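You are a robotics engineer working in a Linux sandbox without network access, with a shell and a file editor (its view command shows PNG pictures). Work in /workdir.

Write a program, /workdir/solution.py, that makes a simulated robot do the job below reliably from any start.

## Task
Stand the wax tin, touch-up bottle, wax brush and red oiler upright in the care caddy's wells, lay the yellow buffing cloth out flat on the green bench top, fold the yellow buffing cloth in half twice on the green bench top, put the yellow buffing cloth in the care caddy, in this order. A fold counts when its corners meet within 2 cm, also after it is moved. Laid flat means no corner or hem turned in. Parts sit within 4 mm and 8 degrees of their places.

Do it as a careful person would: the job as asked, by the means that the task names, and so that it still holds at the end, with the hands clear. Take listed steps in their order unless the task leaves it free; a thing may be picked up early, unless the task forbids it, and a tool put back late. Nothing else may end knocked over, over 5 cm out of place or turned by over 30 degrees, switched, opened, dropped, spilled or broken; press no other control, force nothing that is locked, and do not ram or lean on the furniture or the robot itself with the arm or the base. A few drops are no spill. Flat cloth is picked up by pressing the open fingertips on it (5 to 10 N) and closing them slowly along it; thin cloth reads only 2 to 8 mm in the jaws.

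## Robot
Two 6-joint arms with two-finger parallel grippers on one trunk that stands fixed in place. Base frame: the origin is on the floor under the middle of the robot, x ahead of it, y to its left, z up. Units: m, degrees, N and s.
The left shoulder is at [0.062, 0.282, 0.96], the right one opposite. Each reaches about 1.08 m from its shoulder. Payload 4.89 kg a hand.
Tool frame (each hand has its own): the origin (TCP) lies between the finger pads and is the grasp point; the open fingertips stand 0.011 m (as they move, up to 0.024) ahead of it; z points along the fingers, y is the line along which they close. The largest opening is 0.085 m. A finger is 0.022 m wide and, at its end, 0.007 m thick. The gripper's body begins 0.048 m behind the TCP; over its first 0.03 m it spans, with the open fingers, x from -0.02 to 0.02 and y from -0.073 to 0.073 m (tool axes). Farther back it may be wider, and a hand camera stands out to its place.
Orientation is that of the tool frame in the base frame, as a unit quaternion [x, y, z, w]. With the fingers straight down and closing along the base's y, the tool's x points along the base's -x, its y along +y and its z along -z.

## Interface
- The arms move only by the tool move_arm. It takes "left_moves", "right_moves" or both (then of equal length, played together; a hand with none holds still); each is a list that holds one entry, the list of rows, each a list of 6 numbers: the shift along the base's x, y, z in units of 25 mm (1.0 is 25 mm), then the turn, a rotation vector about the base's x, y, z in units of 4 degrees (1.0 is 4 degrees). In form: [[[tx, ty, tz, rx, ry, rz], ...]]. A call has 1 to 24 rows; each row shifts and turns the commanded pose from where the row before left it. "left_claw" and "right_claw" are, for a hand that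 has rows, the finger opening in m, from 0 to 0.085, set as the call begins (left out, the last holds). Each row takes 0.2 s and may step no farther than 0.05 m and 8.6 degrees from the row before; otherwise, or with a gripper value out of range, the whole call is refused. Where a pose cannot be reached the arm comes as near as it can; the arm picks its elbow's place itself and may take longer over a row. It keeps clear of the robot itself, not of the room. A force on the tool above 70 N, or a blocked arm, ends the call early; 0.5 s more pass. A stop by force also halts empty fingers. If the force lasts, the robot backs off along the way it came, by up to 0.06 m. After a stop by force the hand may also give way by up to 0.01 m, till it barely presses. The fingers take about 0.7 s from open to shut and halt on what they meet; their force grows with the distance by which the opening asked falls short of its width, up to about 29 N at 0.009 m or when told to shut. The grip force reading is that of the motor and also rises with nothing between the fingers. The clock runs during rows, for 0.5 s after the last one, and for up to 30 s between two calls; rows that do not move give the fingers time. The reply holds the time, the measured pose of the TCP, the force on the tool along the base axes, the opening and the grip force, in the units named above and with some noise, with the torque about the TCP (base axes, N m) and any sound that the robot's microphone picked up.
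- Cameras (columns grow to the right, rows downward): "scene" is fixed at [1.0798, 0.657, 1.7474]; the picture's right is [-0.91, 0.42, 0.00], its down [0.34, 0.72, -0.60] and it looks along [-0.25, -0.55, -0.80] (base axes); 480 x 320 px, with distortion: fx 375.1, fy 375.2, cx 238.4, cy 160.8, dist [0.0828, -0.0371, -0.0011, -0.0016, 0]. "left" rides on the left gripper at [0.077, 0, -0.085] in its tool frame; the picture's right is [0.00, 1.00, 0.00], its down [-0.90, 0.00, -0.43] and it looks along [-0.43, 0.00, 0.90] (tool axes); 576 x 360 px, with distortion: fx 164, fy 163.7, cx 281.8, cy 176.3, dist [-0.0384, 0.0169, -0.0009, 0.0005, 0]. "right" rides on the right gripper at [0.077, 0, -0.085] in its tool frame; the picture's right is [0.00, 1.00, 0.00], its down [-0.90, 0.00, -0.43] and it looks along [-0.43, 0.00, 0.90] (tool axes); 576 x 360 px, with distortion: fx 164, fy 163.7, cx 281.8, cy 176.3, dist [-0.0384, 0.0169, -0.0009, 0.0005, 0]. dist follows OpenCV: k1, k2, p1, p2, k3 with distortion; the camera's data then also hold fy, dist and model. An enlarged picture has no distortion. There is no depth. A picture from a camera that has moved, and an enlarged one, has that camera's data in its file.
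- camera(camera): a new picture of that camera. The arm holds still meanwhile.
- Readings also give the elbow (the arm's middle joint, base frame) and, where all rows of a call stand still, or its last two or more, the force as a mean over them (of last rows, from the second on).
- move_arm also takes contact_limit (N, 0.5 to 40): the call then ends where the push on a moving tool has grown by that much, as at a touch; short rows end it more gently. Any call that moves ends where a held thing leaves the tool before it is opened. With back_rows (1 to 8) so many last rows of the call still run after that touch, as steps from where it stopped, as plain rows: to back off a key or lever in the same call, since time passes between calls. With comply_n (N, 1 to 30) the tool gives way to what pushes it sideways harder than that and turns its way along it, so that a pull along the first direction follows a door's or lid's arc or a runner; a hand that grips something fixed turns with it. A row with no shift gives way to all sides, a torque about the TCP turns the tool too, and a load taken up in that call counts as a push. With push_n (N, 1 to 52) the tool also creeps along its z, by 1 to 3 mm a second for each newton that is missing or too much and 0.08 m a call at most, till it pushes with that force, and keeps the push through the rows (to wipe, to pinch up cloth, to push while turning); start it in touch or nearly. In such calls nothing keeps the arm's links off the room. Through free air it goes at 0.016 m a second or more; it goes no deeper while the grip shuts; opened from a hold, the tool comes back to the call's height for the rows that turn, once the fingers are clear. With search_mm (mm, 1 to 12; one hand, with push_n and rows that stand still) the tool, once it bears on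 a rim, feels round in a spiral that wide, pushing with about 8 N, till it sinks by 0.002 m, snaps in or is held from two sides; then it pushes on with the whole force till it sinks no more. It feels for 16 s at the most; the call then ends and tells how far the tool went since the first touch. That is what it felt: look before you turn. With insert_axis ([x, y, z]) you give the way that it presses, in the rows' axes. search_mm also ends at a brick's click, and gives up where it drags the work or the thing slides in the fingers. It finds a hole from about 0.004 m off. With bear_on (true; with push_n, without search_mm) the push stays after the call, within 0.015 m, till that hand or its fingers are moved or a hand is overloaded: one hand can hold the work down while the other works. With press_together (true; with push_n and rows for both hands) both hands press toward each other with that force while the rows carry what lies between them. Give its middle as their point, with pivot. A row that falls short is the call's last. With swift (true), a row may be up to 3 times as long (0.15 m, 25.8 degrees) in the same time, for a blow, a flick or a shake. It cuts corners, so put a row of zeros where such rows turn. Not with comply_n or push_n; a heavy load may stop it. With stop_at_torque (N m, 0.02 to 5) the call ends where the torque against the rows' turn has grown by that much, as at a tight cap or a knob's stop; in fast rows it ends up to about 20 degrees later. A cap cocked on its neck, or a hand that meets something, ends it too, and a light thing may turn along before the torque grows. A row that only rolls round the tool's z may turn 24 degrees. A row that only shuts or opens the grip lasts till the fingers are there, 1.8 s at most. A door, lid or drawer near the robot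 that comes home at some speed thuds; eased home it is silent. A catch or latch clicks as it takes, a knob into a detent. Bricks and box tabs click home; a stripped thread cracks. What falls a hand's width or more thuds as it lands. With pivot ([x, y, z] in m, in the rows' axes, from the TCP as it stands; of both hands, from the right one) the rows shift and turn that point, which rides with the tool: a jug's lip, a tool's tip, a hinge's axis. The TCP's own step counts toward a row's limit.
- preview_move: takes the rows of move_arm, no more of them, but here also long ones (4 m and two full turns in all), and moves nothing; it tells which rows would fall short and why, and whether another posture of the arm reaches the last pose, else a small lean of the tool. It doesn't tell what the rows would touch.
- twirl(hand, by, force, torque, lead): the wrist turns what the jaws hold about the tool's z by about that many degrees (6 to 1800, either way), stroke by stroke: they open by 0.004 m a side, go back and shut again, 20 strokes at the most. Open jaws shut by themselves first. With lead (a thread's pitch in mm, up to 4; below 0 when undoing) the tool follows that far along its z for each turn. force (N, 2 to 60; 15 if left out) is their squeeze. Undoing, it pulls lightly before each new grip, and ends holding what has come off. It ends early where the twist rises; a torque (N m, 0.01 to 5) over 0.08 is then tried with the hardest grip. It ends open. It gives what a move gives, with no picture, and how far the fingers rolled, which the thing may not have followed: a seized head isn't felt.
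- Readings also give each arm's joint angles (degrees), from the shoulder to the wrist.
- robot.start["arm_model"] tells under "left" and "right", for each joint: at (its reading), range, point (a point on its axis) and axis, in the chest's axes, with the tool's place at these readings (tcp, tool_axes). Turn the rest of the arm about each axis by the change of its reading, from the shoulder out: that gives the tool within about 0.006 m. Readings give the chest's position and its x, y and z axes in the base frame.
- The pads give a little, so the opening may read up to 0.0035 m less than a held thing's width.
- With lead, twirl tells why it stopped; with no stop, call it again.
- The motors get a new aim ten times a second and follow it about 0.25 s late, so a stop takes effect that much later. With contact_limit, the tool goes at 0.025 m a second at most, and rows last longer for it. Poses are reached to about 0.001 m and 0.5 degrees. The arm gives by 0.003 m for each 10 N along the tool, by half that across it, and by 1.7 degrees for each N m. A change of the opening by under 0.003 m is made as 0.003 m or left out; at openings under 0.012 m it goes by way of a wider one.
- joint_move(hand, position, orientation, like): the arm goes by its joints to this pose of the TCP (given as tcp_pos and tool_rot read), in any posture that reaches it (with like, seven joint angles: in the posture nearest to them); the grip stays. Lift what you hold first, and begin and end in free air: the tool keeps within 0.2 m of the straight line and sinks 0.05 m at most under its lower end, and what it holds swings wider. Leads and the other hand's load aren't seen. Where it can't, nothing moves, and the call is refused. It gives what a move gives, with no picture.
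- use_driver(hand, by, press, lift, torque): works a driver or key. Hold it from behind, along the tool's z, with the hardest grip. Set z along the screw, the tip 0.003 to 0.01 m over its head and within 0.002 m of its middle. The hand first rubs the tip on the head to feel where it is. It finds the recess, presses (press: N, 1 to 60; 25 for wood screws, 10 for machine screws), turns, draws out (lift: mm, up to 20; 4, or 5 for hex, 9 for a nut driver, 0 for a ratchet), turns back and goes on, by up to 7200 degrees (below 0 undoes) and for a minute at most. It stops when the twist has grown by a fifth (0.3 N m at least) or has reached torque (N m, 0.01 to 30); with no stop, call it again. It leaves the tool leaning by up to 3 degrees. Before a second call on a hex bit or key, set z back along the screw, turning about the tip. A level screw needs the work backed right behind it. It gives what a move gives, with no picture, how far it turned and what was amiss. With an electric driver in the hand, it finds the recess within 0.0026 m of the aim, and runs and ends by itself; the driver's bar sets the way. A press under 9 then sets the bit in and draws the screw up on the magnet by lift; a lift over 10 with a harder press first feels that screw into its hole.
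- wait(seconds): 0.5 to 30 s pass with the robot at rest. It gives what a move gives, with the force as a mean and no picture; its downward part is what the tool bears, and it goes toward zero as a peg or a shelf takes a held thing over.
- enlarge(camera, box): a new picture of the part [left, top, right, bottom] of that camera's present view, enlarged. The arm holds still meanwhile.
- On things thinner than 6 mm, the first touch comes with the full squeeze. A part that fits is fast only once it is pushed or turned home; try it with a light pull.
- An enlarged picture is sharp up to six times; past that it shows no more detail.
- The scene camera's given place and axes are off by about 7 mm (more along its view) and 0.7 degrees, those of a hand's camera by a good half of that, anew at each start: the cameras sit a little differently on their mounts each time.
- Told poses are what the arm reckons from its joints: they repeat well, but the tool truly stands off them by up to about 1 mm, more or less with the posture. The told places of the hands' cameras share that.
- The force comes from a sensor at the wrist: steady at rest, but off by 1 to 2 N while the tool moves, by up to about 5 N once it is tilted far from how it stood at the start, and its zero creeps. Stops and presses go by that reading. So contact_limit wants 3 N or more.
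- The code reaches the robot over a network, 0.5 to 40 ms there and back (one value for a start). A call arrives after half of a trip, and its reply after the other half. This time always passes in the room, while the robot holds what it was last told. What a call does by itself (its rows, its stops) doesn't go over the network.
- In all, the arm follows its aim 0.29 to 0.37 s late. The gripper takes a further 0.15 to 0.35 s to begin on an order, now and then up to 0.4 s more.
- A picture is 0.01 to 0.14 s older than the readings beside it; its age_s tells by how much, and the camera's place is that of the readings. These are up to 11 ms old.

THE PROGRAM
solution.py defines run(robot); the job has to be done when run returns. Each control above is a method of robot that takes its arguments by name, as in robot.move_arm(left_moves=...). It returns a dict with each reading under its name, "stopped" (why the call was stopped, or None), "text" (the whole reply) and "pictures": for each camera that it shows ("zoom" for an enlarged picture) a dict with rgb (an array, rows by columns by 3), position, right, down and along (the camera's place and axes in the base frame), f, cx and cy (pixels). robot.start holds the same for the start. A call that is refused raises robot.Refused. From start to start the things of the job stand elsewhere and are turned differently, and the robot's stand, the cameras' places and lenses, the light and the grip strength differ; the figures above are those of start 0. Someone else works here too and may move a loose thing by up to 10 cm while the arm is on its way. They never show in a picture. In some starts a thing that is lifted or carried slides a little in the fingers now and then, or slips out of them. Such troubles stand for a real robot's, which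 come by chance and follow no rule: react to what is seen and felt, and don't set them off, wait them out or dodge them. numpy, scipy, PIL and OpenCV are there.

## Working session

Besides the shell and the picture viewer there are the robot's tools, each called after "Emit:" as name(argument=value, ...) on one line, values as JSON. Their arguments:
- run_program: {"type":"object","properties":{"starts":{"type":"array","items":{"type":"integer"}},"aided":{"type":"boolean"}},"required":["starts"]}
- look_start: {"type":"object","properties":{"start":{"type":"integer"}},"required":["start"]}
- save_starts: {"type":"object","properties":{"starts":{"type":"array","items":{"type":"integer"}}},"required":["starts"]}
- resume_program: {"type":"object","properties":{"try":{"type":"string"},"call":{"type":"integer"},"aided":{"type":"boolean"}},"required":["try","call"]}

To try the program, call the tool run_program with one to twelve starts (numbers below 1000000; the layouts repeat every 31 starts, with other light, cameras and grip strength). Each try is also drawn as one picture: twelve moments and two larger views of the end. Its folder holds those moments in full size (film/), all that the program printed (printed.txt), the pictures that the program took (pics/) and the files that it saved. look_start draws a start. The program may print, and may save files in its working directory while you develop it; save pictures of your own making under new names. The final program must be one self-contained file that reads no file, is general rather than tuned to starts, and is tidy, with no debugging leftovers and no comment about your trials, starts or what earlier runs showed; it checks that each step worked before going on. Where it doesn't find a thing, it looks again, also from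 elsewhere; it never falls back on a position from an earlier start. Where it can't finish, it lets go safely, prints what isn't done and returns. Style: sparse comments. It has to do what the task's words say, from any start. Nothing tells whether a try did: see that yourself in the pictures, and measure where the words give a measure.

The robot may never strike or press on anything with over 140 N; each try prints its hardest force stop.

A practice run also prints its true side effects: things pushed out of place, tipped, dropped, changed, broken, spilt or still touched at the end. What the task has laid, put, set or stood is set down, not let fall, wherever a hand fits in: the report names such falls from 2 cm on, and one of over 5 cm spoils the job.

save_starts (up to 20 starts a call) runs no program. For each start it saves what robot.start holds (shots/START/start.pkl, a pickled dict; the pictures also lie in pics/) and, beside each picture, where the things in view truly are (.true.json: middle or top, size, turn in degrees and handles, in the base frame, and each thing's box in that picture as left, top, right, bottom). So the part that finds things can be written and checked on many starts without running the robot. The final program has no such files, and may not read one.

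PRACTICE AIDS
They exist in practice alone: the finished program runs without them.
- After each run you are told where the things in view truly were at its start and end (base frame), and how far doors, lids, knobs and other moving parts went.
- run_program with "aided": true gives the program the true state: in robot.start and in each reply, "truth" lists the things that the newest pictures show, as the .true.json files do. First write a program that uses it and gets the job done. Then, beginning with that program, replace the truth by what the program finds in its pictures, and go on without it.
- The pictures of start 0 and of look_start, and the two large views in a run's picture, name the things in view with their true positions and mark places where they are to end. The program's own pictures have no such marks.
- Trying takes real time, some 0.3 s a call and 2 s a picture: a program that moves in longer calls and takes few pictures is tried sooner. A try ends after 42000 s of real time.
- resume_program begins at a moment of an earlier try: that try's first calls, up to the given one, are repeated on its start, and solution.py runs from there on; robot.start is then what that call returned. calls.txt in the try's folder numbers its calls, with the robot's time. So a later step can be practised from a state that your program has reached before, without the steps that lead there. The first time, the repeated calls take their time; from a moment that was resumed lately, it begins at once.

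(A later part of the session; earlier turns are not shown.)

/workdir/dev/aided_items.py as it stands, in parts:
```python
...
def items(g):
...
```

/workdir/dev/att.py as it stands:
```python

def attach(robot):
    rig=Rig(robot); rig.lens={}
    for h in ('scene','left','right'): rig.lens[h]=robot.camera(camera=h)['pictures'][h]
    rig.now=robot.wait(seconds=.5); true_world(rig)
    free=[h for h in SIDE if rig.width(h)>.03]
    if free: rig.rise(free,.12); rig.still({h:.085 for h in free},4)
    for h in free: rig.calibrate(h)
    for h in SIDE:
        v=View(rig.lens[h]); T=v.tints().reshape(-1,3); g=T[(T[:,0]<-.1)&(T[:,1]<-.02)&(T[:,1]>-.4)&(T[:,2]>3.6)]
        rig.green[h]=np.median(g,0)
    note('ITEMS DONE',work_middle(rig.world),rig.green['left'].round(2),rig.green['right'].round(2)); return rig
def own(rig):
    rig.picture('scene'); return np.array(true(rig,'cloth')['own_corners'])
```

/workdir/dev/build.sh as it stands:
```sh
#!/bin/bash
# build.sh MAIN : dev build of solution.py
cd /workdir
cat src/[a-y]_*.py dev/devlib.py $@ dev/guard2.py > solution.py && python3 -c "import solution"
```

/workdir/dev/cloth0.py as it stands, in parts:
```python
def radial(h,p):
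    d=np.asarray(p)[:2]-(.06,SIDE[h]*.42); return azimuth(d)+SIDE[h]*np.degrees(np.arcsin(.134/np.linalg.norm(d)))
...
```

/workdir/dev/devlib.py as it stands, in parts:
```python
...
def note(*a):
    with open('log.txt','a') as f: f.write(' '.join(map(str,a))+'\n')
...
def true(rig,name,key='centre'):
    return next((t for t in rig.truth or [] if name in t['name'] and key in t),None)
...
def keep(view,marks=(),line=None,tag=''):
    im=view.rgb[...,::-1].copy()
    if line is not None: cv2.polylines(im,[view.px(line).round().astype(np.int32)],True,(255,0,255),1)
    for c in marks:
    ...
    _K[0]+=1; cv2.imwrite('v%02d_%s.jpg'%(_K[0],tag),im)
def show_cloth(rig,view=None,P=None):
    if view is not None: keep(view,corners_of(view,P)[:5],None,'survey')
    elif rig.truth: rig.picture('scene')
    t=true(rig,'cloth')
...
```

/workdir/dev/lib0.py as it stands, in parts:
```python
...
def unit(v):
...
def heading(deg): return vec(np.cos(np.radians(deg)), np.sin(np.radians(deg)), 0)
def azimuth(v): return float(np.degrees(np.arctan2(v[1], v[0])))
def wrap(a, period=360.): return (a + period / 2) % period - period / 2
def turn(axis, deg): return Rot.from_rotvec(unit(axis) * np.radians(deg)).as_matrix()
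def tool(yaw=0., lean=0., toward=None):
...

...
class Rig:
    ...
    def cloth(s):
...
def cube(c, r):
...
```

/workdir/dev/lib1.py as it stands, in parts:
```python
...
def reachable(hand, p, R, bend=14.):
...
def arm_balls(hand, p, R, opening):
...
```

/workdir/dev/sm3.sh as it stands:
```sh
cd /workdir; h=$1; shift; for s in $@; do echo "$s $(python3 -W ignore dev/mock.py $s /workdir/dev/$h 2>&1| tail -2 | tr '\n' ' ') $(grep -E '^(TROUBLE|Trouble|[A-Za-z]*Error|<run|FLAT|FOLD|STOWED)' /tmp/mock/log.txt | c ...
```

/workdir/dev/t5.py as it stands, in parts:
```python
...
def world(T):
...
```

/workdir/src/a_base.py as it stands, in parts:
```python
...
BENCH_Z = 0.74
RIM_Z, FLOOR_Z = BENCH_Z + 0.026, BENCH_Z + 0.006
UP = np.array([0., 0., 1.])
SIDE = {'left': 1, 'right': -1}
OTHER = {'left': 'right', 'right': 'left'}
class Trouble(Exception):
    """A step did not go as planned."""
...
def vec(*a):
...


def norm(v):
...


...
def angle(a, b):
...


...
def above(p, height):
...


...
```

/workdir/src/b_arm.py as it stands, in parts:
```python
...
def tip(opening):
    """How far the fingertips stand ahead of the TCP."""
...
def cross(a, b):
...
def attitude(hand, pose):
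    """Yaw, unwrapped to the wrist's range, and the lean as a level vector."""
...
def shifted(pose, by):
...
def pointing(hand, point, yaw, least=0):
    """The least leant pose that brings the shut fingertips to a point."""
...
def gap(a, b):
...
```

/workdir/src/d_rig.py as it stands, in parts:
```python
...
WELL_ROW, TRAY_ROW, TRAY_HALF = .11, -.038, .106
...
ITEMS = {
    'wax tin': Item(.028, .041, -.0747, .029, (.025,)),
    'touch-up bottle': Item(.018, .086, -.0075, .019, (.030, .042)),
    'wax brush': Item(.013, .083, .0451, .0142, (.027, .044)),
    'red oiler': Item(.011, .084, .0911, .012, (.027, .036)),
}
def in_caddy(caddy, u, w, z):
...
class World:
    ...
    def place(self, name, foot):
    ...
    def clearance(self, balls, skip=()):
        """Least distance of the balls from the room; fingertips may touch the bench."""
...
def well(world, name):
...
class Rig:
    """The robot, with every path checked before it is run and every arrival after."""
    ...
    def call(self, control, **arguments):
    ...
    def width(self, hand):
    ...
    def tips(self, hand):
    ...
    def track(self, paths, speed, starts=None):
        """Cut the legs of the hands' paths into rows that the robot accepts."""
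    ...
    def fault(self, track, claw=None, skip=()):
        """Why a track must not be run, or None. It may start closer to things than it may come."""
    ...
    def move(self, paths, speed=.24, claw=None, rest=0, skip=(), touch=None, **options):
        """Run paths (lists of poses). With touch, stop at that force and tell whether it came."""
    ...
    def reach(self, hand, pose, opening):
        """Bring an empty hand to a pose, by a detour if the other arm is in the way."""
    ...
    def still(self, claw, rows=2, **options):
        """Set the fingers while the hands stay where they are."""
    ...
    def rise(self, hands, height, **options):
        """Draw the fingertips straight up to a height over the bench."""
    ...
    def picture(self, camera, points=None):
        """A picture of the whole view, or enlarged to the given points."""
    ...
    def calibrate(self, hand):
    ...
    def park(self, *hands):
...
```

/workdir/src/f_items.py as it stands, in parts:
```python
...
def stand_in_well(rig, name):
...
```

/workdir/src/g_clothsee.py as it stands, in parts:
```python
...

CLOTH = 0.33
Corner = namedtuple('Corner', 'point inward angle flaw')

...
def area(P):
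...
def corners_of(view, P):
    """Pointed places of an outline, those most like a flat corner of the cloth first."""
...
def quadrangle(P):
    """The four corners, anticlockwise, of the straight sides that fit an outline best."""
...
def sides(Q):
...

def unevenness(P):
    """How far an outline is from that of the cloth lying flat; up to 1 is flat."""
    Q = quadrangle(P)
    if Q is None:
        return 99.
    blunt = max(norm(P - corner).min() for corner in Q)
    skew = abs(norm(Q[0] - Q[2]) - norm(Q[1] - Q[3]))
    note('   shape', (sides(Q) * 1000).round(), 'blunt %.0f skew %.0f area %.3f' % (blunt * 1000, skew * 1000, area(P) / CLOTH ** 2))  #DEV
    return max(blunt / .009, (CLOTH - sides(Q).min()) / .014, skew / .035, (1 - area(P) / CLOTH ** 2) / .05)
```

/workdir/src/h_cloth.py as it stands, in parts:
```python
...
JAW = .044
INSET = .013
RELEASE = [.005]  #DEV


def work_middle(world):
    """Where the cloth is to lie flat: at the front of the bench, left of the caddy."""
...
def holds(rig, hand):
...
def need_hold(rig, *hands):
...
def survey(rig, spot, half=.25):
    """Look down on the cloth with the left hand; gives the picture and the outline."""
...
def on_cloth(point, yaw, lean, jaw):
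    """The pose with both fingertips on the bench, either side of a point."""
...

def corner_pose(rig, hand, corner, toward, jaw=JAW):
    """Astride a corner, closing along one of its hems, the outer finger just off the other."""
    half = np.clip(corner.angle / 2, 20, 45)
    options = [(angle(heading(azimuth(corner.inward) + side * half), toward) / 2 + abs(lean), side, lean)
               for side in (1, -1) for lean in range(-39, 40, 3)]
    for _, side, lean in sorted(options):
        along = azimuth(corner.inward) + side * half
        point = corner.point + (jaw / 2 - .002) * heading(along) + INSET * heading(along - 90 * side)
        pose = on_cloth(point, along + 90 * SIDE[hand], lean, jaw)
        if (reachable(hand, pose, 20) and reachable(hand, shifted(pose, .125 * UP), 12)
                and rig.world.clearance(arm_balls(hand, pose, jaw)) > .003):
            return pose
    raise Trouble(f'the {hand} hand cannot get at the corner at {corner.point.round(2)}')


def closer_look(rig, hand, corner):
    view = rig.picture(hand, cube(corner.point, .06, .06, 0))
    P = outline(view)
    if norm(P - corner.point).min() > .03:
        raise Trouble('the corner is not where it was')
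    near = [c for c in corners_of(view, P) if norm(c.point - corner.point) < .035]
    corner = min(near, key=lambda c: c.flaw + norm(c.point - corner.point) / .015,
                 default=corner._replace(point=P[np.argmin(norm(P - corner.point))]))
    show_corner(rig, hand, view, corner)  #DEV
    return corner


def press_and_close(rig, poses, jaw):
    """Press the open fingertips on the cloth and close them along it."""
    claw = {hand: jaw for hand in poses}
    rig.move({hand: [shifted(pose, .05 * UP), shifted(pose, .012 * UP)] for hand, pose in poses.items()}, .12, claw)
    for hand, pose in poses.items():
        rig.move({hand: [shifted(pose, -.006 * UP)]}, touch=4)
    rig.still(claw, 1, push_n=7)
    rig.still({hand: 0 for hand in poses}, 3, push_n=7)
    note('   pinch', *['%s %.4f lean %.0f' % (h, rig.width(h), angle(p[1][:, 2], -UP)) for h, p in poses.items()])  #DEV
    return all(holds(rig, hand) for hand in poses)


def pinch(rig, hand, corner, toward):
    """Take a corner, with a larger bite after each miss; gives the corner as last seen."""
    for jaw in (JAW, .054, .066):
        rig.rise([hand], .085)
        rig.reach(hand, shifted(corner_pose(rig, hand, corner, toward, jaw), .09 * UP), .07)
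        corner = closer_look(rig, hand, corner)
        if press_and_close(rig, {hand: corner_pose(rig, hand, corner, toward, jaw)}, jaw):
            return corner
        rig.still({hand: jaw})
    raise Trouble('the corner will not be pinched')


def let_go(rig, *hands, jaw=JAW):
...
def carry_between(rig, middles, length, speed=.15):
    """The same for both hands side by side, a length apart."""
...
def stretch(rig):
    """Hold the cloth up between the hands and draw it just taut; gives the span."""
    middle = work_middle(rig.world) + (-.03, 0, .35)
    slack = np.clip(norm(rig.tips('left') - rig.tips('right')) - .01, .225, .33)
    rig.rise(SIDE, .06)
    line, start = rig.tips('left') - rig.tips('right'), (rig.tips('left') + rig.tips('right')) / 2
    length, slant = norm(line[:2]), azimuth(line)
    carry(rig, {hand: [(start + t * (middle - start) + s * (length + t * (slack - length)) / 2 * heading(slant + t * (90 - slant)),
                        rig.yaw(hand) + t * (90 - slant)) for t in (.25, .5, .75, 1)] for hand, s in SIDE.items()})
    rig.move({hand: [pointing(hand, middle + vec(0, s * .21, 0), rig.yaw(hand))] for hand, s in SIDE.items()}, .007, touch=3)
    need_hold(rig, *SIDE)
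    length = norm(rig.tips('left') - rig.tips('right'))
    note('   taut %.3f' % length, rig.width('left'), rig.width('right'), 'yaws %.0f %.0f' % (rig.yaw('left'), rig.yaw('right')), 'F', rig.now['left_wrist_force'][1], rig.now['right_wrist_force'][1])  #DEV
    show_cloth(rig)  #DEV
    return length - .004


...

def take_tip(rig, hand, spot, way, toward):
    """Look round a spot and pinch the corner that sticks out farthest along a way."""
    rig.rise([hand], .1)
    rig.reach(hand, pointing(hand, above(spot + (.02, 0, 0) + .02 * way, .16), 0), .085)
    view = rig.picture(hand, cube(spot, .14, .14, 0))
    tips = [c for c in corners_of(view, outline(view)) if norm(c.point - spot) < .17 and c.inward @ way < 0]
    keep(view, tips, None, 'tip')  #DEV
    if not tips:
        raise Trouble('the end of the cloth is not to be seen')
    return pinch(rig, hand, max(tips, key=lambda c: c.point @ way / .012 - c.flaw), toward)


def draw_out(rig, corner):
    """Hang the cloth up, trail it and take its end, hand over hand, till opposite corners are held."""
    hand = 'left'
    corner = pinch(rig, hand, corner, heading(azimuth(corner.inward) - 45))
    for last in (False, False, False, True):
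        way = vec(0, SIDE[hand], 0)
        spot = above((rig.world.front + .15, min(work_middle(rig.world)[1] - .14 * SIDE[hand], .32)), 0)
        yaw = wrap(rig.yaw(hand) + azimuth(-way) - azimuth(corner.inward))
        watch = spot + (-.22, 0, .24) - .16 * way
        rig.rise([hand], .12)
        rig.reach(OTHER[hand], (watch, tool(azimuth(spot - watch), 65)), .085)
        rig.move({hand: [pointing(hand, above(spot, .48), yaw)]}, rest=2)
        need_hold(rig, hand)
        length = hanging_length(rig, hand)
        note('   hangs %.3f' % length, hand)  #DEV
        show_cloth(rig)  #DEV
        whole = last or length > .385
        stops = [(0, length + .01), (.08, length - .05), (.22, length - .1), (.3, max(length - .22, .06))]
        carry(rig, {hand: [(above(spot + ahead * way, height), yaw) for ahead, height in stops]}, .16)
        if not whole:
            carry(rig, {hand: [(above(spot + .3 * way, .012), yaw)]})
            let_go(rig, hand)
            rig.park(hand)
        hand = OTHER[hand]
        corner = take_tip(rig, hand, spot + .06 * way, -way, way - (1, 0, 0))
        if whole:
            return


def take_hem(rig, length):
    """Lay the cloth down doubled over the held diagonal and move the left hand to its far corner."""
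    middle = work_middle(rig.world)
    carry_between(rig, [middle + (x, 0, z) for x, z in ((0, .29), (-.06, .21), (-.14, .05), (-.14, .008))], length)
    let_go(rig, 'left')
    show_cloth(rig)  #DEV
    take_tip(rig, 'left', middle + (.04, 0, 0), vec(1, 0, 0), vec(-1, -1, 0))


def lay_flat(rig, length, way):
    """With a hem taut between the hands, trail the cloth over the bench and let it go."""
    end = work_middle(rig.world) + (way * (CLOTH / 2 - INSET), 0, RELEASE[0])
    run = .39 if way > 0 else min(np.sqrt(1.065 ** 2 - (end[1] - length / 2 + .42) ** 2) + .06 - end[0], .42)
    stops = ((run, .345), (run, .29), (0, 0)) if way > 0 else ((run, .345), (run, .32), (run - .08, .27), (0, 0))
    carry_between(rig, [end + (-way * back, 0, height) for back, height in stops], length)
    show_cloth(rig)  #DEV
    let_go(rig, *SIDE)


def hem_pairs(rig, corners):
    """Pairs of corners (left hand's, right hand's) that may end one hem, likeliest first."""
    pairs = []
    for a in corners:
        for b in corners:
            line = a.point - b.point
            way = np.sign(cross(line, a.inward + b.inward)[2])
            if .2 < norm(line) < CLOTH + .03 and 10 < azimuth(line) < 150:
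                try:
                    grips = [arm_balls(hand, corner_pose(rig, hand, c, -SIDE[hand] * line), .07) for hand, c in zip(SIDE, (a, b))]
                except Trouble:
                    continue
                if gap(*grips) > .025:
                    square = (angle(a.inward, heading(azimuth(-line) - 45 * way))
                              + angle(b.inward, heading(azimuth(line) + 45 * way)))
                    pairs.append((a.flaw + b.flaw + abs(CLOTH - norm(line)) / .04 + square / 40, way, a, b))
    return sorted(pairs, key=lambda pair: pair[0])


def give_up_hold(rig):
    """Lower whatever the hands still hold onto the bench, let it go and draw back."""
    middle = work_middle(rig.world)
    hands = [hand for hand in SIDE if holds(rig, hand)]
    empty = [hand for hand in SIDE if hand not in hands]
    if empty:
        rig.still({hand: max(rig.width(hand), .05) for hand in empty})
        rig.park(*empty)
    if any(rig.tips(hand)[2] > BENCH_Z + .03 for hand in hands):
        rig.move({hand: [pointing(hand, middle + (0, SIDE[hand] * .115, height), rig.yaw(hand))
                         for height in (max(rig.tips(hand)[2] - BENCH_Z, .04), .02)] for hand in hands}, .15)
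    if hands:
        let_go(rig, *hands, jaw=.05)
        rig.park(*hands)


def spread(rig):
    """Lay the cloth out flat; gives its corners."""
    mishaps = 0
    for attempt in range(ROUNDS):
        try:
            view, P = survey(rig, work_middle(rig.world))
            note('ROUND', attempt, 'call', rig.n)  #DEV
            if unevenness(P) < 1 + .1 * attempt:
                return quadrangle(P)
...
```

View /workdir/dev/m.png

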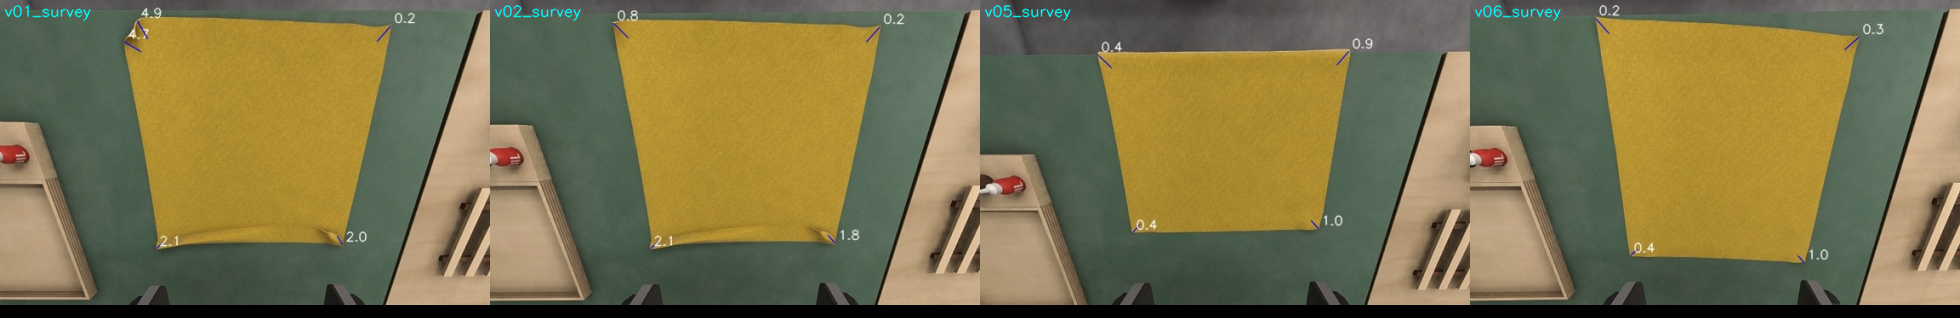

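```bash
cd /workdir
cp src/h_cloth.py dev/h_cloth_v3.py; cp src/i_fold.py dev/i_fold_v2.py
python3 - <<'E'
p='src/g_clothsee.py'; s=open(p).read()
s=s.replace("CLOTH = 0.33\n","CLOTH = 0.336\n")
a=s.index("def unevenness")
s=s[:a]+'''def bluntness(P, Q):
    """How far the outline stays from each corner of its quadrangle."""
    return norm(P - Q[:, None]).min(1)


def misfit(P, short, long):
    """How far an outline is from a rectangle with sharp corners; up to 1 it is one."""
    Q = quadrangle(P)
    if Q is None:
        return 99.
    errors = min((np.roll(sides(Q), k) - (short, long, short, long) for k in (0, 1)), key=norm)
    skew = abs(norm(Q[0] - Q[2]) - norm(Q[1] - Q[3]))
    note('   shape', (sides(Q) * 1000).round(), 'blunt %.0f skew %.0f area %.3f' % (bluntness(P, Q).max() * 1000, skew * 1000, area(P) / CLOTH ** 2))  #DEV
    return max(bluntness(P, Q).max() / .008, abs(errors).max() / .009, skew / .03, abs(area(P) - area(Q)) / .002)
'''
open(p,'w').write(s)

p='src/h_cloth.py'; s=open(p).read()
def sub(a,b):
    global s
    assert a in s, a
    s=s.replace(a,b)
def between(a,b,new):
    global s
    i=s.index(a); j=s.index(b,i) if b else len(s); s=s[:i]+new+s[j:]
sub("INSET = .013\nRELEASE = [.005]  #DEV\n","INSET = .032\nROUNDS = 12\n")
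between("def corner_pose","def closer_look",'''def corner_pose(rig, hand, corner, facing, jaw=JAW):
    """Astride the hem that runs most nearly along a heading, clear of the corner's tip, the outer finger just off it."""
    half = np.clip(corner.angle / 2, 20, 45)
    options = [(abs(wrap(yaw - facing)) / 2 + abs(lean), side, yaw, lean) for side in (1, -1) for lean in range(-39, 40, 3)
               for yaw in azimuth(corner.inward) + side * half + vec(0, 180)]
    for _, side, yaw, lean in sorted(options):
        hem = azimuth(corner.inward) + side * half
        point = corner.point + INSET * heading(hem) + (jaw / 2 - .002) * heading(hem - 90 * side)
        pose = on_cloth(point, yaw, lean, jaw)
        if (reachable(hand, pose, 20) and reachable(hand, shifted(pose, .125 * UP), 12)
                and rig.world.clearance(arm_balls(hand, pose, jaw)) > .003):
            return pose
    raise Trouble(f'the {hand} hand cannot get at the corner at {corner.point.round(2)}')


''')
between("def press_and_close","def pinch",'''def touch_down(rig, poses, jaw):
    """Set the fingertips on the cloth; gives the poses at which they met it."""
    rig.move({hand: [shifted(pose, .05 * UP), shifted(pose, .012 * UP)] for hand, pose in poses.items()},
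             .14, dict.fromkeys(poses, jaw))
    for hand, pose in poses.items():
        rig.move({hand: [shifted(pose, -.006 * UP)]}, touch=4)
    return {hand: (rig.pose(hand)[0] - pose[0])[2] * UP for hand, pose in poses.items()}


def press_and_close(rig, poses, jaw):
    """Press the open fingertips on the cloth and close them along it."""
    touch_down(rig, poses, jaw)
    rig.still(dict.fromkeys(poses, jaw), 1, push_n=7)
    rig.still(dict.fromkeys(poses, 0), 3, push_n=7)
    note('   pinch', *['%s %.4f lean %.0f' % (h, rig.width(h), angle(p[1][:, 2], -UP)) for h, p in poses.items()])  #DEV
    return all(holds(rig, hand) for hand in poses)


''')
s=s.replace("corner, toward","corner, facing").replace("way, toward","way, facing").replace("c.flaw), toward)","c.flaw), facing)")
sub(".01, .225, .33)",".01, .21, .33)")
sub("return length - .004","return length - .006")
sub("heading(azimuth(corner.inward) - 45))","azimuth(corner.inward) + 30)")
sub("length > .385","length > .365")
sub("-way, way - (1, 0, 0))","-way, -60 * SIDE[hand])")
sub("vec(1, 0, 0), vec(-1, -1, 0))","vec(1, 0, 0), -135)")
between("def lay_flat","def hem_pairs",'''def lay_away(rig, length):
    """With a hem taut between the hands, draw the cloth over the front edge onto the bench."""
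    edge = above((rig.world.front, work_middle(rig.world)[1]), 0)
    carry_between(rig, [edge + (x, 0, z) for x, z in ((-.04, .345), (-.04, .26), (.32, .008))], length)
    show_cloth(rig)  #DEV
    let_go(rig, *SIDE)


def lay_toward(rig, length):
    """Trail the cloth toward the front edge and let the held hem drop over it, so that the pinches open."""
    edge = above((rig.world.front, work_middle(rig.world)[1]), 0)
    far = min(np.sqrt(1.06 ** 2 - (edge[1] - length / 2 + .42) ** 2) + .06 - edge[0], .37)
    carry_between(rig, [edge + (far, 0, .345)], length, .18)
    rig.call('wait', seconds=1.)
    carry_between(rig, [edge + (x, 0, z) for x, z in ((far, .325), (far - .12, .25), (.02, .04), (-.04, .005))], length, .2)
    show_cloth(rig)  #DEV
    let_go(rig, *SIDE, jaw=.05)


def draw_back(rig):
    """Press the fingertips on the far corners and draw the overhanging cloth onto the bench."""
    Q = quadrangle(survey(rig, work_middle(rig.world) - (.04, 0, 0))[1])
    if Q is None:
        raise Trouble('the cloth shows no far hem')
    left, right = [max(Q, key=lambda q: q[0] + s * q[1]) for s in SIDE.values()]
    middle, slant, half = (left + right) / 2, azimuth(left - right), norm(left - right) / 2 - .035
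    if half < .07:
        raise Trouble('the far hem is bunched up')
    start, end = {}, {}
    for hand, s in SIDE.items():
        here = middle - .03 * heading(slant - 90) + s * half * heading(slant)
        there = vec(rig.world.front + CLOTH, middle[1] + s * (half + .001), 0)
        poses = [[on_cloth(point, radial(hand, there), lean, .03) for point in (here, there)] for lean in range(0, 50, 3)]
        start[hand], end[hand] = next((pair for pair in poses if reachable(hand, shifted(pair[1], .07 * UP))), poses[-1])
    depth = touch_down(rig, start, .03)
    rig.move({hand: [shifted(end[hand], depth[hand])] for hand in SIDE}, .06, rest=1, push_n=4)
    rig.rise(SIDE, .07)


def brush_out(rig, corner, inward):
    """Stroke outward just above the cloth, so that a corner that has curled up lies down again."""
    hand = 'left' if corner[1] > work_middle(rig.world)[1] else 'right'
    yaw = radial(hand, corner) + wrap(azimuth(inward) + 90 - radial(hand, corner), 180)
    end = pointing(hand, above(corner + .006 * inward, .001), yaw)
    start = shifted(end, .06 * inward)
    rig.park(OTHER[hand])
    rig.rise([hand], .08)
    clear = touch_down(rig, {hand: start}, 0)[hand] + .003 * UP
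    rig.move({hand: [shifted(start, clear), shifted(end, clear)]}, .05, rest=10)
    rig.rise([hand], .08)


''')
between("def hem_pairs","def give_up_hold",'''def hem_pairs(rig, corners):
    """Pairs of corners (left hand's, right hand's) that may end one hem, likeliest first."""
    pairs = []
    for a in corners:
        for b in corners:
            line = a.point - b.point
            way = np.sign(cross(line, a.inward + b.inward)[2])
            if .2 < norm(line) < CLOTH + .03 and 10 < azimuth(line) < 150:
                try:
                    poses = [corner_pose(rig, hand, c, azimuth(-SIDE[hand] * line)) for hand, c in zip(SIDE, (a, b))]
                except Trouble:
                    continue
                if gap(*[arm_balls(hand, pose, .07) for hand, pose in zip(SIDE, poses)]) > .025:
                    square = (angle(a.inward, heading(azimuth(-line) - 45 * way))
                              + angle(b.inward, heading(azimuth(line) + 45 * way)))
                    askew = sum(abs(R[:, 1] @ unit(line)) for _, R in poses)
                    pairs.append((a.flaw + b.flaw + abs(CLOTH - norm(line)) / .04 + square / 40 + 2 * askew + way, a, b))
    return sorted(pairs, key=lambda pair: pair[0])


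''')
between("def spread",None,'''def inspect(rig):
    """Look at the cloth and, if it lies open, stroke out its blunt corners."""
    view, P = survey(rig, work_middle(rig.world))
    Q = quadrangle(P)
    if Q is not None and area(P) > .93 * CLOTH ** 2 and (bluntness(P, Q) > .008).any():
        misfit(P, CLOTH, CLOTH)  #DEV
        for corner in Q[bluntness(P, Q) > .008]:
            note('   brush')  #DEV
            brush_out(rig, corner, unit(Q.mean(0) - corner))
        view, P = survey(rig, work_middle(rig.world))
    return view, P


def spread(rig):
    """Lay the cloth out flat; gives its corners."""
    mishaps, turned_over = 0, True
    for attempt in range(ROUNDS):
        try:
            view, P = inspect(rig)
            note('ROUND', attempt, 'call', rig.n)  #DEV
            if misfit(P, CLOTH, CLOTH) < 1 + .1 * max(attempt - 4, 0):
                return quadrangle(P)
            corners = corners_of(view, P)
            pairs = hem_pairs(rig, corners[:8]) if area(P) > .6 * CLOTH ** 2 else []
            note('   flaws', [round(float(c.flaw), 1) for c in corners[:5]], 'pairs', [(round(float(p[0]), 1), round(float(p[1].point[0] + p[2].point[0]) / 2, 2)) for p in pairs[:3]])  #DEV
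            if pairs:
                _, a, b = pairs[mishaps % len(pairs)]
                pinch(rig, 'left', a, azimuth(b.point - a.point))
                pinch(rig, 'right', b, azimuth(a.point - b.point))
            elif corners:
                draw_out(rig, corners[mishaps % len(corners)])
            else:
                raise Trouble('the cloth shows no corner')
            length = stretch(rig)
            if length > .315:
                take_hem(rig, length)
                pairs, length = [], stretch(rig)
            # Laying away turns the cloth over, which brings up what is tucked under.
            turned_over = not (pairs and turned_over)
            note('   lay', 'away' if turned_over else 'toward')  #DEV
            if turned_over:
                lay_away(rig, length)
            else:
                lay_toward(rig, length)
                draw_back(rig)
            mishaps = 0
        except Trouble as trouble:
            note('TROUBLE', trouble)  #DEV
            mishaps += 1
            give_up_hold(rig)
    raise Trouble('the cloth does not lie flat')
''')
open(p,'w').write(s)
E
cat > src/i_fold.py <<'E'


# ---------------------------------------------------------------- folding and stowing

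HALF = CLOTH / 2
BITE = .028


def line_poses(rig, ends, way, moves, jaw, stiff):
    """Cost and poses for both hands astride the ends of a line, fit for the moves that follow.

    stiff tells for each end how much it matters that the fingers stand upright there.
    """
    def options(hand, end):
        poses = [(stiff[end] * abs(lean) / 12 + abs(wrap(yaw - radial(hand, ends[end]))) / 120, on_cloth(ends[end], yaw, lean, jaw))
                 for yaw in azimuth(way) + vec(90, -90) for lean in range(-40, 41, 4)]
        return [(cost, pose) for cost, pose in poses if rig.world.clearance(arm_balls(hand, pose, jaw)) > .003
                and all(reachable(hand, shifted(pose, move), 14) for move in moves)]

    pairs = [(a + b, {'left': left, 'right': right}) for end in (0, 1)
             for rights in [options('right', 1 - end)] for a, left in options('left', end) for b, right in rights]
    for cost, poses in sorted(pairs, key=lambda pair: pair[0]):
        if all(gap(*[arm_balls(hand, shifted(pose, move), jaw) for hand, pose in poses.items()]) > .016 for move in moves):
            return cost, poses, moves
    return np.inf, None, None


def plan_fold(rig, Q, way, shift, jaw, open_side=None):
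    """How to pinch both ends of the line that halves the cloth, lift it and lay it down along a way."""
    Q = min((np.roll(Q, k, 0) for k in range(4)), key=lambda Q: angle(Q[1] - Q[0], way))
    ends = np.array([Q[0] + Q[1], Q[2] + Q[3]]) / 2
    along = unit(ends[1] - ends[0])
    layered = vec(0, 0) if open_side is None else 1. * (vec(-1, 1) * (along @ open_side) > 0)
    ends += ((.016 + .008 * layered) * (1, -1))[:, None] * along
    way = cross(along, UP)
    stops = ((0, 0), (0, HALF + .025), (shift - .28, HALF + .015), (shift - .17, HALF - .04), (shift, .006))
    return line_poses(rig, ends, way, [ahead * way + height * UP for ahead, height in stops], jaw, 1 + 5 * layered)


def fold(rig, plans, jaw):
    cost, poses, moves = min(plans, key=lambda plan: plan[0])
    if poses is None:
        raise Trouble('the hands cannot both get at the fold line')
    note('   fold', moves[-1].round(2), {h: (p[0][:2].round(2).tolist(), round(attitude(h, p)[0]), round(norm(attitude(h, p)[1]))) for h, p in poses.items()})  #DEV
    rig.park(*SIDE)
    for hand in sorted(poses, key=lambda hand: -poses[hand][0][0]):
        rig.reach(hand, shifted(poses[hand], .09 * UP), jaw)
    if not press_and_close(rig, poses, jaw):
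        raise Trouble('the fold line will not be pinched')
    rig.move({hand: [shifted(pose, move) for move in moves[1:3]] for hand, pose in poses.items()}, .12, rest=3)
    show_cloth(rig)  #DEV
    need_hold(rig, *SIDE)
    rig.move({hand: [shifted(pose, move) for move in moves[3:]] for hand, pose in poses.items()}, .1)
    let_go(rig, *SIDE, jaw=.03)
    return unit(moves[-1] - moves[-2] - (moves[-1] - moves[-2])[2] * UP)


def fold_twice(rig, Q):
    """Fold the flat cloth sideways, then toward the robot; gives the corners of the folded cloth."""
    way = fold(rig, [plan_fold(rig, Q, vec(0, s, 0), .12, .05) for s in (1, -1)], .05)
    P = survey(rig, Q.mean(0) + .05 * way, .22)[1]
    note('FOLD1', rig.n, round(misfit(P, HALF, CLOTH), 1))  #DEV
    Q = quadrangle(P)
    fold(rig, [plan_fold(rig, Q, vec(-1, 0, 0), Q.mean(0)[0] - rig.world.front - .055, .056, -way)], .056)
    P = survey(rig, above((rig.world.front + .12, Q.mean(0)[1]), 0), .16)[1]
    note('FOLD2', rig.n, round(misfit(P, HALF, HALF), 1))  #DEV
    return quadrangle(P)


def slide_to_edge(rig, Q):
    """Press two fingertips on the folded cloth and slide it till its spine juts over the front edge."""
    left, right = [min(Q, key=lambda q: q[0] - s * q[1]) for s in SIDE.values()]
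    spine, slant = (left + right) / 2, azimuth(left - right) - 90
    goal = above((rig.world.front - BITE - .005, np.clip(spine[1], .03, .2)), 0)
    start, end = on_cloth(spine + .065 * heading(slant), slant, 0, .07), on_cloth(goal + (.065, 0, 0), 0, 0, .07)
    rig.park('right')
    depth = touch_down(rig, {'left': start}, .07)['left']
    rig.move({'left': [shifted(end, depth)]}, .05, push_n=4)
    rig.rise(['left'], .1, speed=.12)
    return goal


def tray_path(rig, start):
    """The best way from a pose to trail the hanging cloth over the rim into the tray and draw back."""
    middle = in_caddy(rig.world.caddy, 0, TRAY_ROW, FLOOR_Z)
    hang, outward = HALF - BITE, radial('right', middle)
    options = [((along == 90) - lean / 25 + tilt / 12 + abs(wrap(yaw + facing - outward)) / 200, yaw, facing, lean, tilt)
               for along in (0, 180, 90) for yaw in [rig.world.caddy[2] + along]
               for facing in (90, -90) for lean in range(-20, 41, 10) for tilt in (0, 8, 16, 24)]
    for _, yaw, facing, lean, tilt in sorted(options):
        way, R = heading(yaw), turn(heading(outward - 90), tilt) @ tool(yaw + facing, lean, yaw + 180)
        end = middle + (TRAY_HALF - .015 - BITE) * way + .012 * UP
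        last = end - tip(0) * R[:, 2], R
        if not reachable('right', last, 20) or rig.world.clearance(arm_balls('right', last, .03), ['caddy']) < .004:
            continue
        try:
            path = [pointing('right', middle + ahead * way + height * UP, yaw + facing)
                    for ahead, height in ((-.16, hang + .11), (-.15, hang), (-.06, hang - .02))]
        except Trouble:
            continue
        back = .015 * UP - .04 * R[:, 2]
        path += [last, shifted(last, back), shifted(last, back + .06 * UP)]
        if not rig.fault(rig.track({'right': path}, .24, {'right': start}), {'right': .03}, ['caddy']):
            note('   tray way %.0f lean %d tilt %d' % (wrap(yaw - rig.world.caddy[2]), lean, tilt))  #DEV
            return path
    raise Trouble('the right hand cannot bring the cloth into the caddy')


def stow(rig, spine):
    """Take the jutting spine by its faces and trail the folded cloth into the tray."""
    def level(lean, *by):
        R = tool(90, lean, 0)
        return vec(rig.world.front - .005, spine[1], BENCH_Z + .003) + by - tip(0) * R[:, 2], R

    rig.park('left')
    lift = [level(80, 0, 0, .03), level(45, .04, 0, .13), level(10, .1, -.02, .25)]
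    path = tray_path(rig, lift[-1])
    rig.move({'right': [level(20, -.06, 0, .18), level(80, -.06, 0, .02), level(80, -.05, 0, -.01)]}, claw={'right': .08})
    rig.move({'right': [level(80, -.005, 0, -.01), level(80, -.002, 0, .012)]}, .08)
    keep(rig.picture('right', cube(spine, .09, .09, .05)), tag='level')  #DEV
    rig.still({'right': 0}, 4)
    note('   level grip', rig.width('right'))  #DEV
    need_hold(rig, 'right')
    rig.move({'right': lift}, .12)
    show_cloth(rig)  #DEV
    rig.move({'right': path[:2]}, .15, rest=3)
    show_cloth(rig)  #DEV
    need_hold(rig, 'right')
    rig.move({'right': path[2:4]}, .1, skip=['caddy'])
    rig.still({'right': .03}, 4)
    rig.move({'right': path[4:]}, .1, skip=['caddy'])
E
cat > dev/x10.py <<'E'

def cloth_job(rig):
    Q=spread(rig); note('FLAT',rig.n)
    Q=fold_twice(rig,Q)
    spine=slide_to_edge(rig,Q); show_cloth(rig); note('SLID',rig.n)
    stow(rig,spine)
    rig.rise(['right'],.16); keep(rig.picture('right',cube(in_caddy(rig.world.caddy,0,TRAY_ROW,FLOOR_Z),.16,.16,0)),tag='survey'); show_cloth(rig); note('STOWED'); rig.park('right')
def run(robot):
    if robot.start['time_s']>1: return cloth_job(attach(robot))
    rig=Rig(robot)
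    for h in SIDE: rig.calibrate(h)
    find_things(rig)
    for name in ITEMS: stand_in_well(rig,name)
    note('ITEMS DONE',rig.n,rig.now['time_s']); rig.world.posts.pop('cloth',0)
    cloth_job(rig)
E
cat > dev/mk4.py <<'E'
def find_things(rig):
    W=rig.world; rig.rise(SIDE,.14); rig.picture('scene')
    for offsets in ({'right': -.26, 'left': .26}, {'left': .46, 'right': 0}):
        for hand, y in offsets.items(): rig.reach(hand, (vec(.8,y,1.06), tool(0, 8)), .085)
    for h in SIDE: rig.green[h]=vec(np.log(74/96),np.log(82/96),4.42)
    b=true(rig,'bench','top')['top']; c=true(rig,'caddy'); W.front,W.back,W.right,W.left=b[0]-.325,b[0]+.325,b[1]-.52,b[1]+.52
    W.caddy=vec(*c['centre'][:2],c['yaw']) if c else vec(.9,-.25,30)
    for n in ITEMS: W.place(n,well(W,n))
_S={'n':0,'st':'heap'}; _rp=Rig.__init__
def _init(self,r):
    global RIG; RIG=self; _rp(self,r)
Rig.__init__=_init
def _after(name,fn):
    old=globals()[name]
    def new(*a,**k):
        r=old(*a,**k); fn(r); return r
    globals()[name]=new
L=.167
def _f(*p): M=work_middle(RIG.world)+UP*.002; return np.array([M+(x,y,0) for x,y in p])
def _set(*p): _S['p']=_f(*p)
_after('lay_away',lambda r:_set((.1,L),(-L,L),(-L,-L),(.1,-L)))
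_after('lay_toward',lambda r:_set((.05,L),(-.2,L),(-.2,-L),(.05,-L)))
_after('draw_back',lambda r:_set((L,L-.03),(L-.03,L),(-L+.03,L),(-L,L-.03),(-L,-L+.03),(-L+.03,-L),(L-.03,-L),(L,-L+.03)))
_after('brush_out',lambda r:_set((L,L),(-L,L),(-L,-L),(L,-L)))
def _fo(w):
    if abs(w[1])>.5: _S['y']=y=.055*w[1]; _set((L,y+L/2),(-L,y+L/2),(-L,y-L/2),(L,y-L/2))
    else: y=_S['y']; _set((0,y+L/2),(-L,y+L/2),(-L,y-L/2),(0,y-L/2))
_after('fold',_fo)
def _poly(names):
    m.wide=.005
    if 'p' not in _S: _set((.1,.18),(.05,.1),(.06,-.05),(.13,-.05),(.15,.12))
    if 'hanging_length' in names:
        _S['h']=_S.get('h',0)+1; T=RIG.tips('left' if holds(RIG,'left') else 'right'); k=1 if _S['h']>1+HOPS else .7; return np.array([T,T+(-.04,.04,-.3*k),T+(0,0,-.44*k),T+(.04,-.04,-.3*k)])
    elif 'take_hem' in names and 'pinch' not in names: _set((.08,0),(-.12,.2),(-.12,-.2))
    elif 'draw_out' in names and 'pinch' not in names: s=1 if _S['h']%2 else -1; _set((-.05,-.08*s),(0,-.03*s),(0,.1*s),(-.1,.1*s),(-.1,-.03*s))
    return _S['p']
m.poly=_poly; HOPS=int(__import__('sys').argv[1])%2
_mv=Rig.move
def _move(rig,paths,speed=.24,*a,**k):
    if speed==.007:
        _S['s']=_S.get('s',0)+1; L=.39 if _S['s']==1 else .27; mid=(rig.tips('left')+rig.tips('right'))/2
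        return _mv(rig,{h:[pointing(h,mid+vec(0,s*L/2,0),rig.yaw(h))] for h,s in SIDE.items()})
    return _mv(rig,paths,speed,*a,**k)
Rig.move=_move
E
sed -i 's/FLAT|FOLD|STOWED)/   fold|   tray|STOWED)/; s/cut -c1-300/cut -c1-420/; s/cut -c1-110/cut -c1-130/' dev/sm3.sh
bash dev/build.sh dev/att.py dev/x10.py;  bash dev/sm3.sh mk4.py 21 20 2 29 13 16
```

```text
21 sim 253.4999999999957     fold [-0.   -0.12  0.01] {'left': ([0.95, 0.11], 0, 20), 'right': ([0.65, 0.11], 0, 8)} <run_path>.Trouble: the hands cannot both get at the fold line 
20 sim 519.7999999999861     fold [-0.    0.12  0.01] {'left': ([0.96, 0.23], 0, 20), 'right': ([0.64, 0.23], 0, 24)} <run_path>.Trouble: the hands cannot both get at the fold line 
2 sim 231.2999999999965     fold [-0.   -0.12  0.01] {'left': ([1.0, 0.13], 0, 36), 'right': ([0.69, 0.13], 0, 28)} <run_path>.Trouble: the cloth is not wholly in view 
29 sim 262.5999999999953     fold [-0.   -0.12  0.01] {'left': ([0.99, 0.15], 0, 32), 'right': ([0.69, 0.15], 0, 28)} <run_path>.Trouble: the hands cannot both get at the fold line 
13 sim 256.2999999999956     fold [-0.    0.12  0.01] {'left': ([0.95, 0.2], 0, 24), 'right': ([0.65, 0.2], 0, 12)} <run_path>.Trouble: the hands cannot both get at the fold line 
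16 sim 296.1999999999937     fold [ 0.   -0.12  0.01] {'left': ([0.95, 0.11], 0, 20), 'right': ([0.65, 0.11], 0, 8)}    fold [-0.15 -0.    0.01] {'left': ([0.8, 0.11], -90, 24), 'right': ([0.8, -0.02], 90, 40)}    tray way -180 lean 0 tilt 8 STOWED 
```

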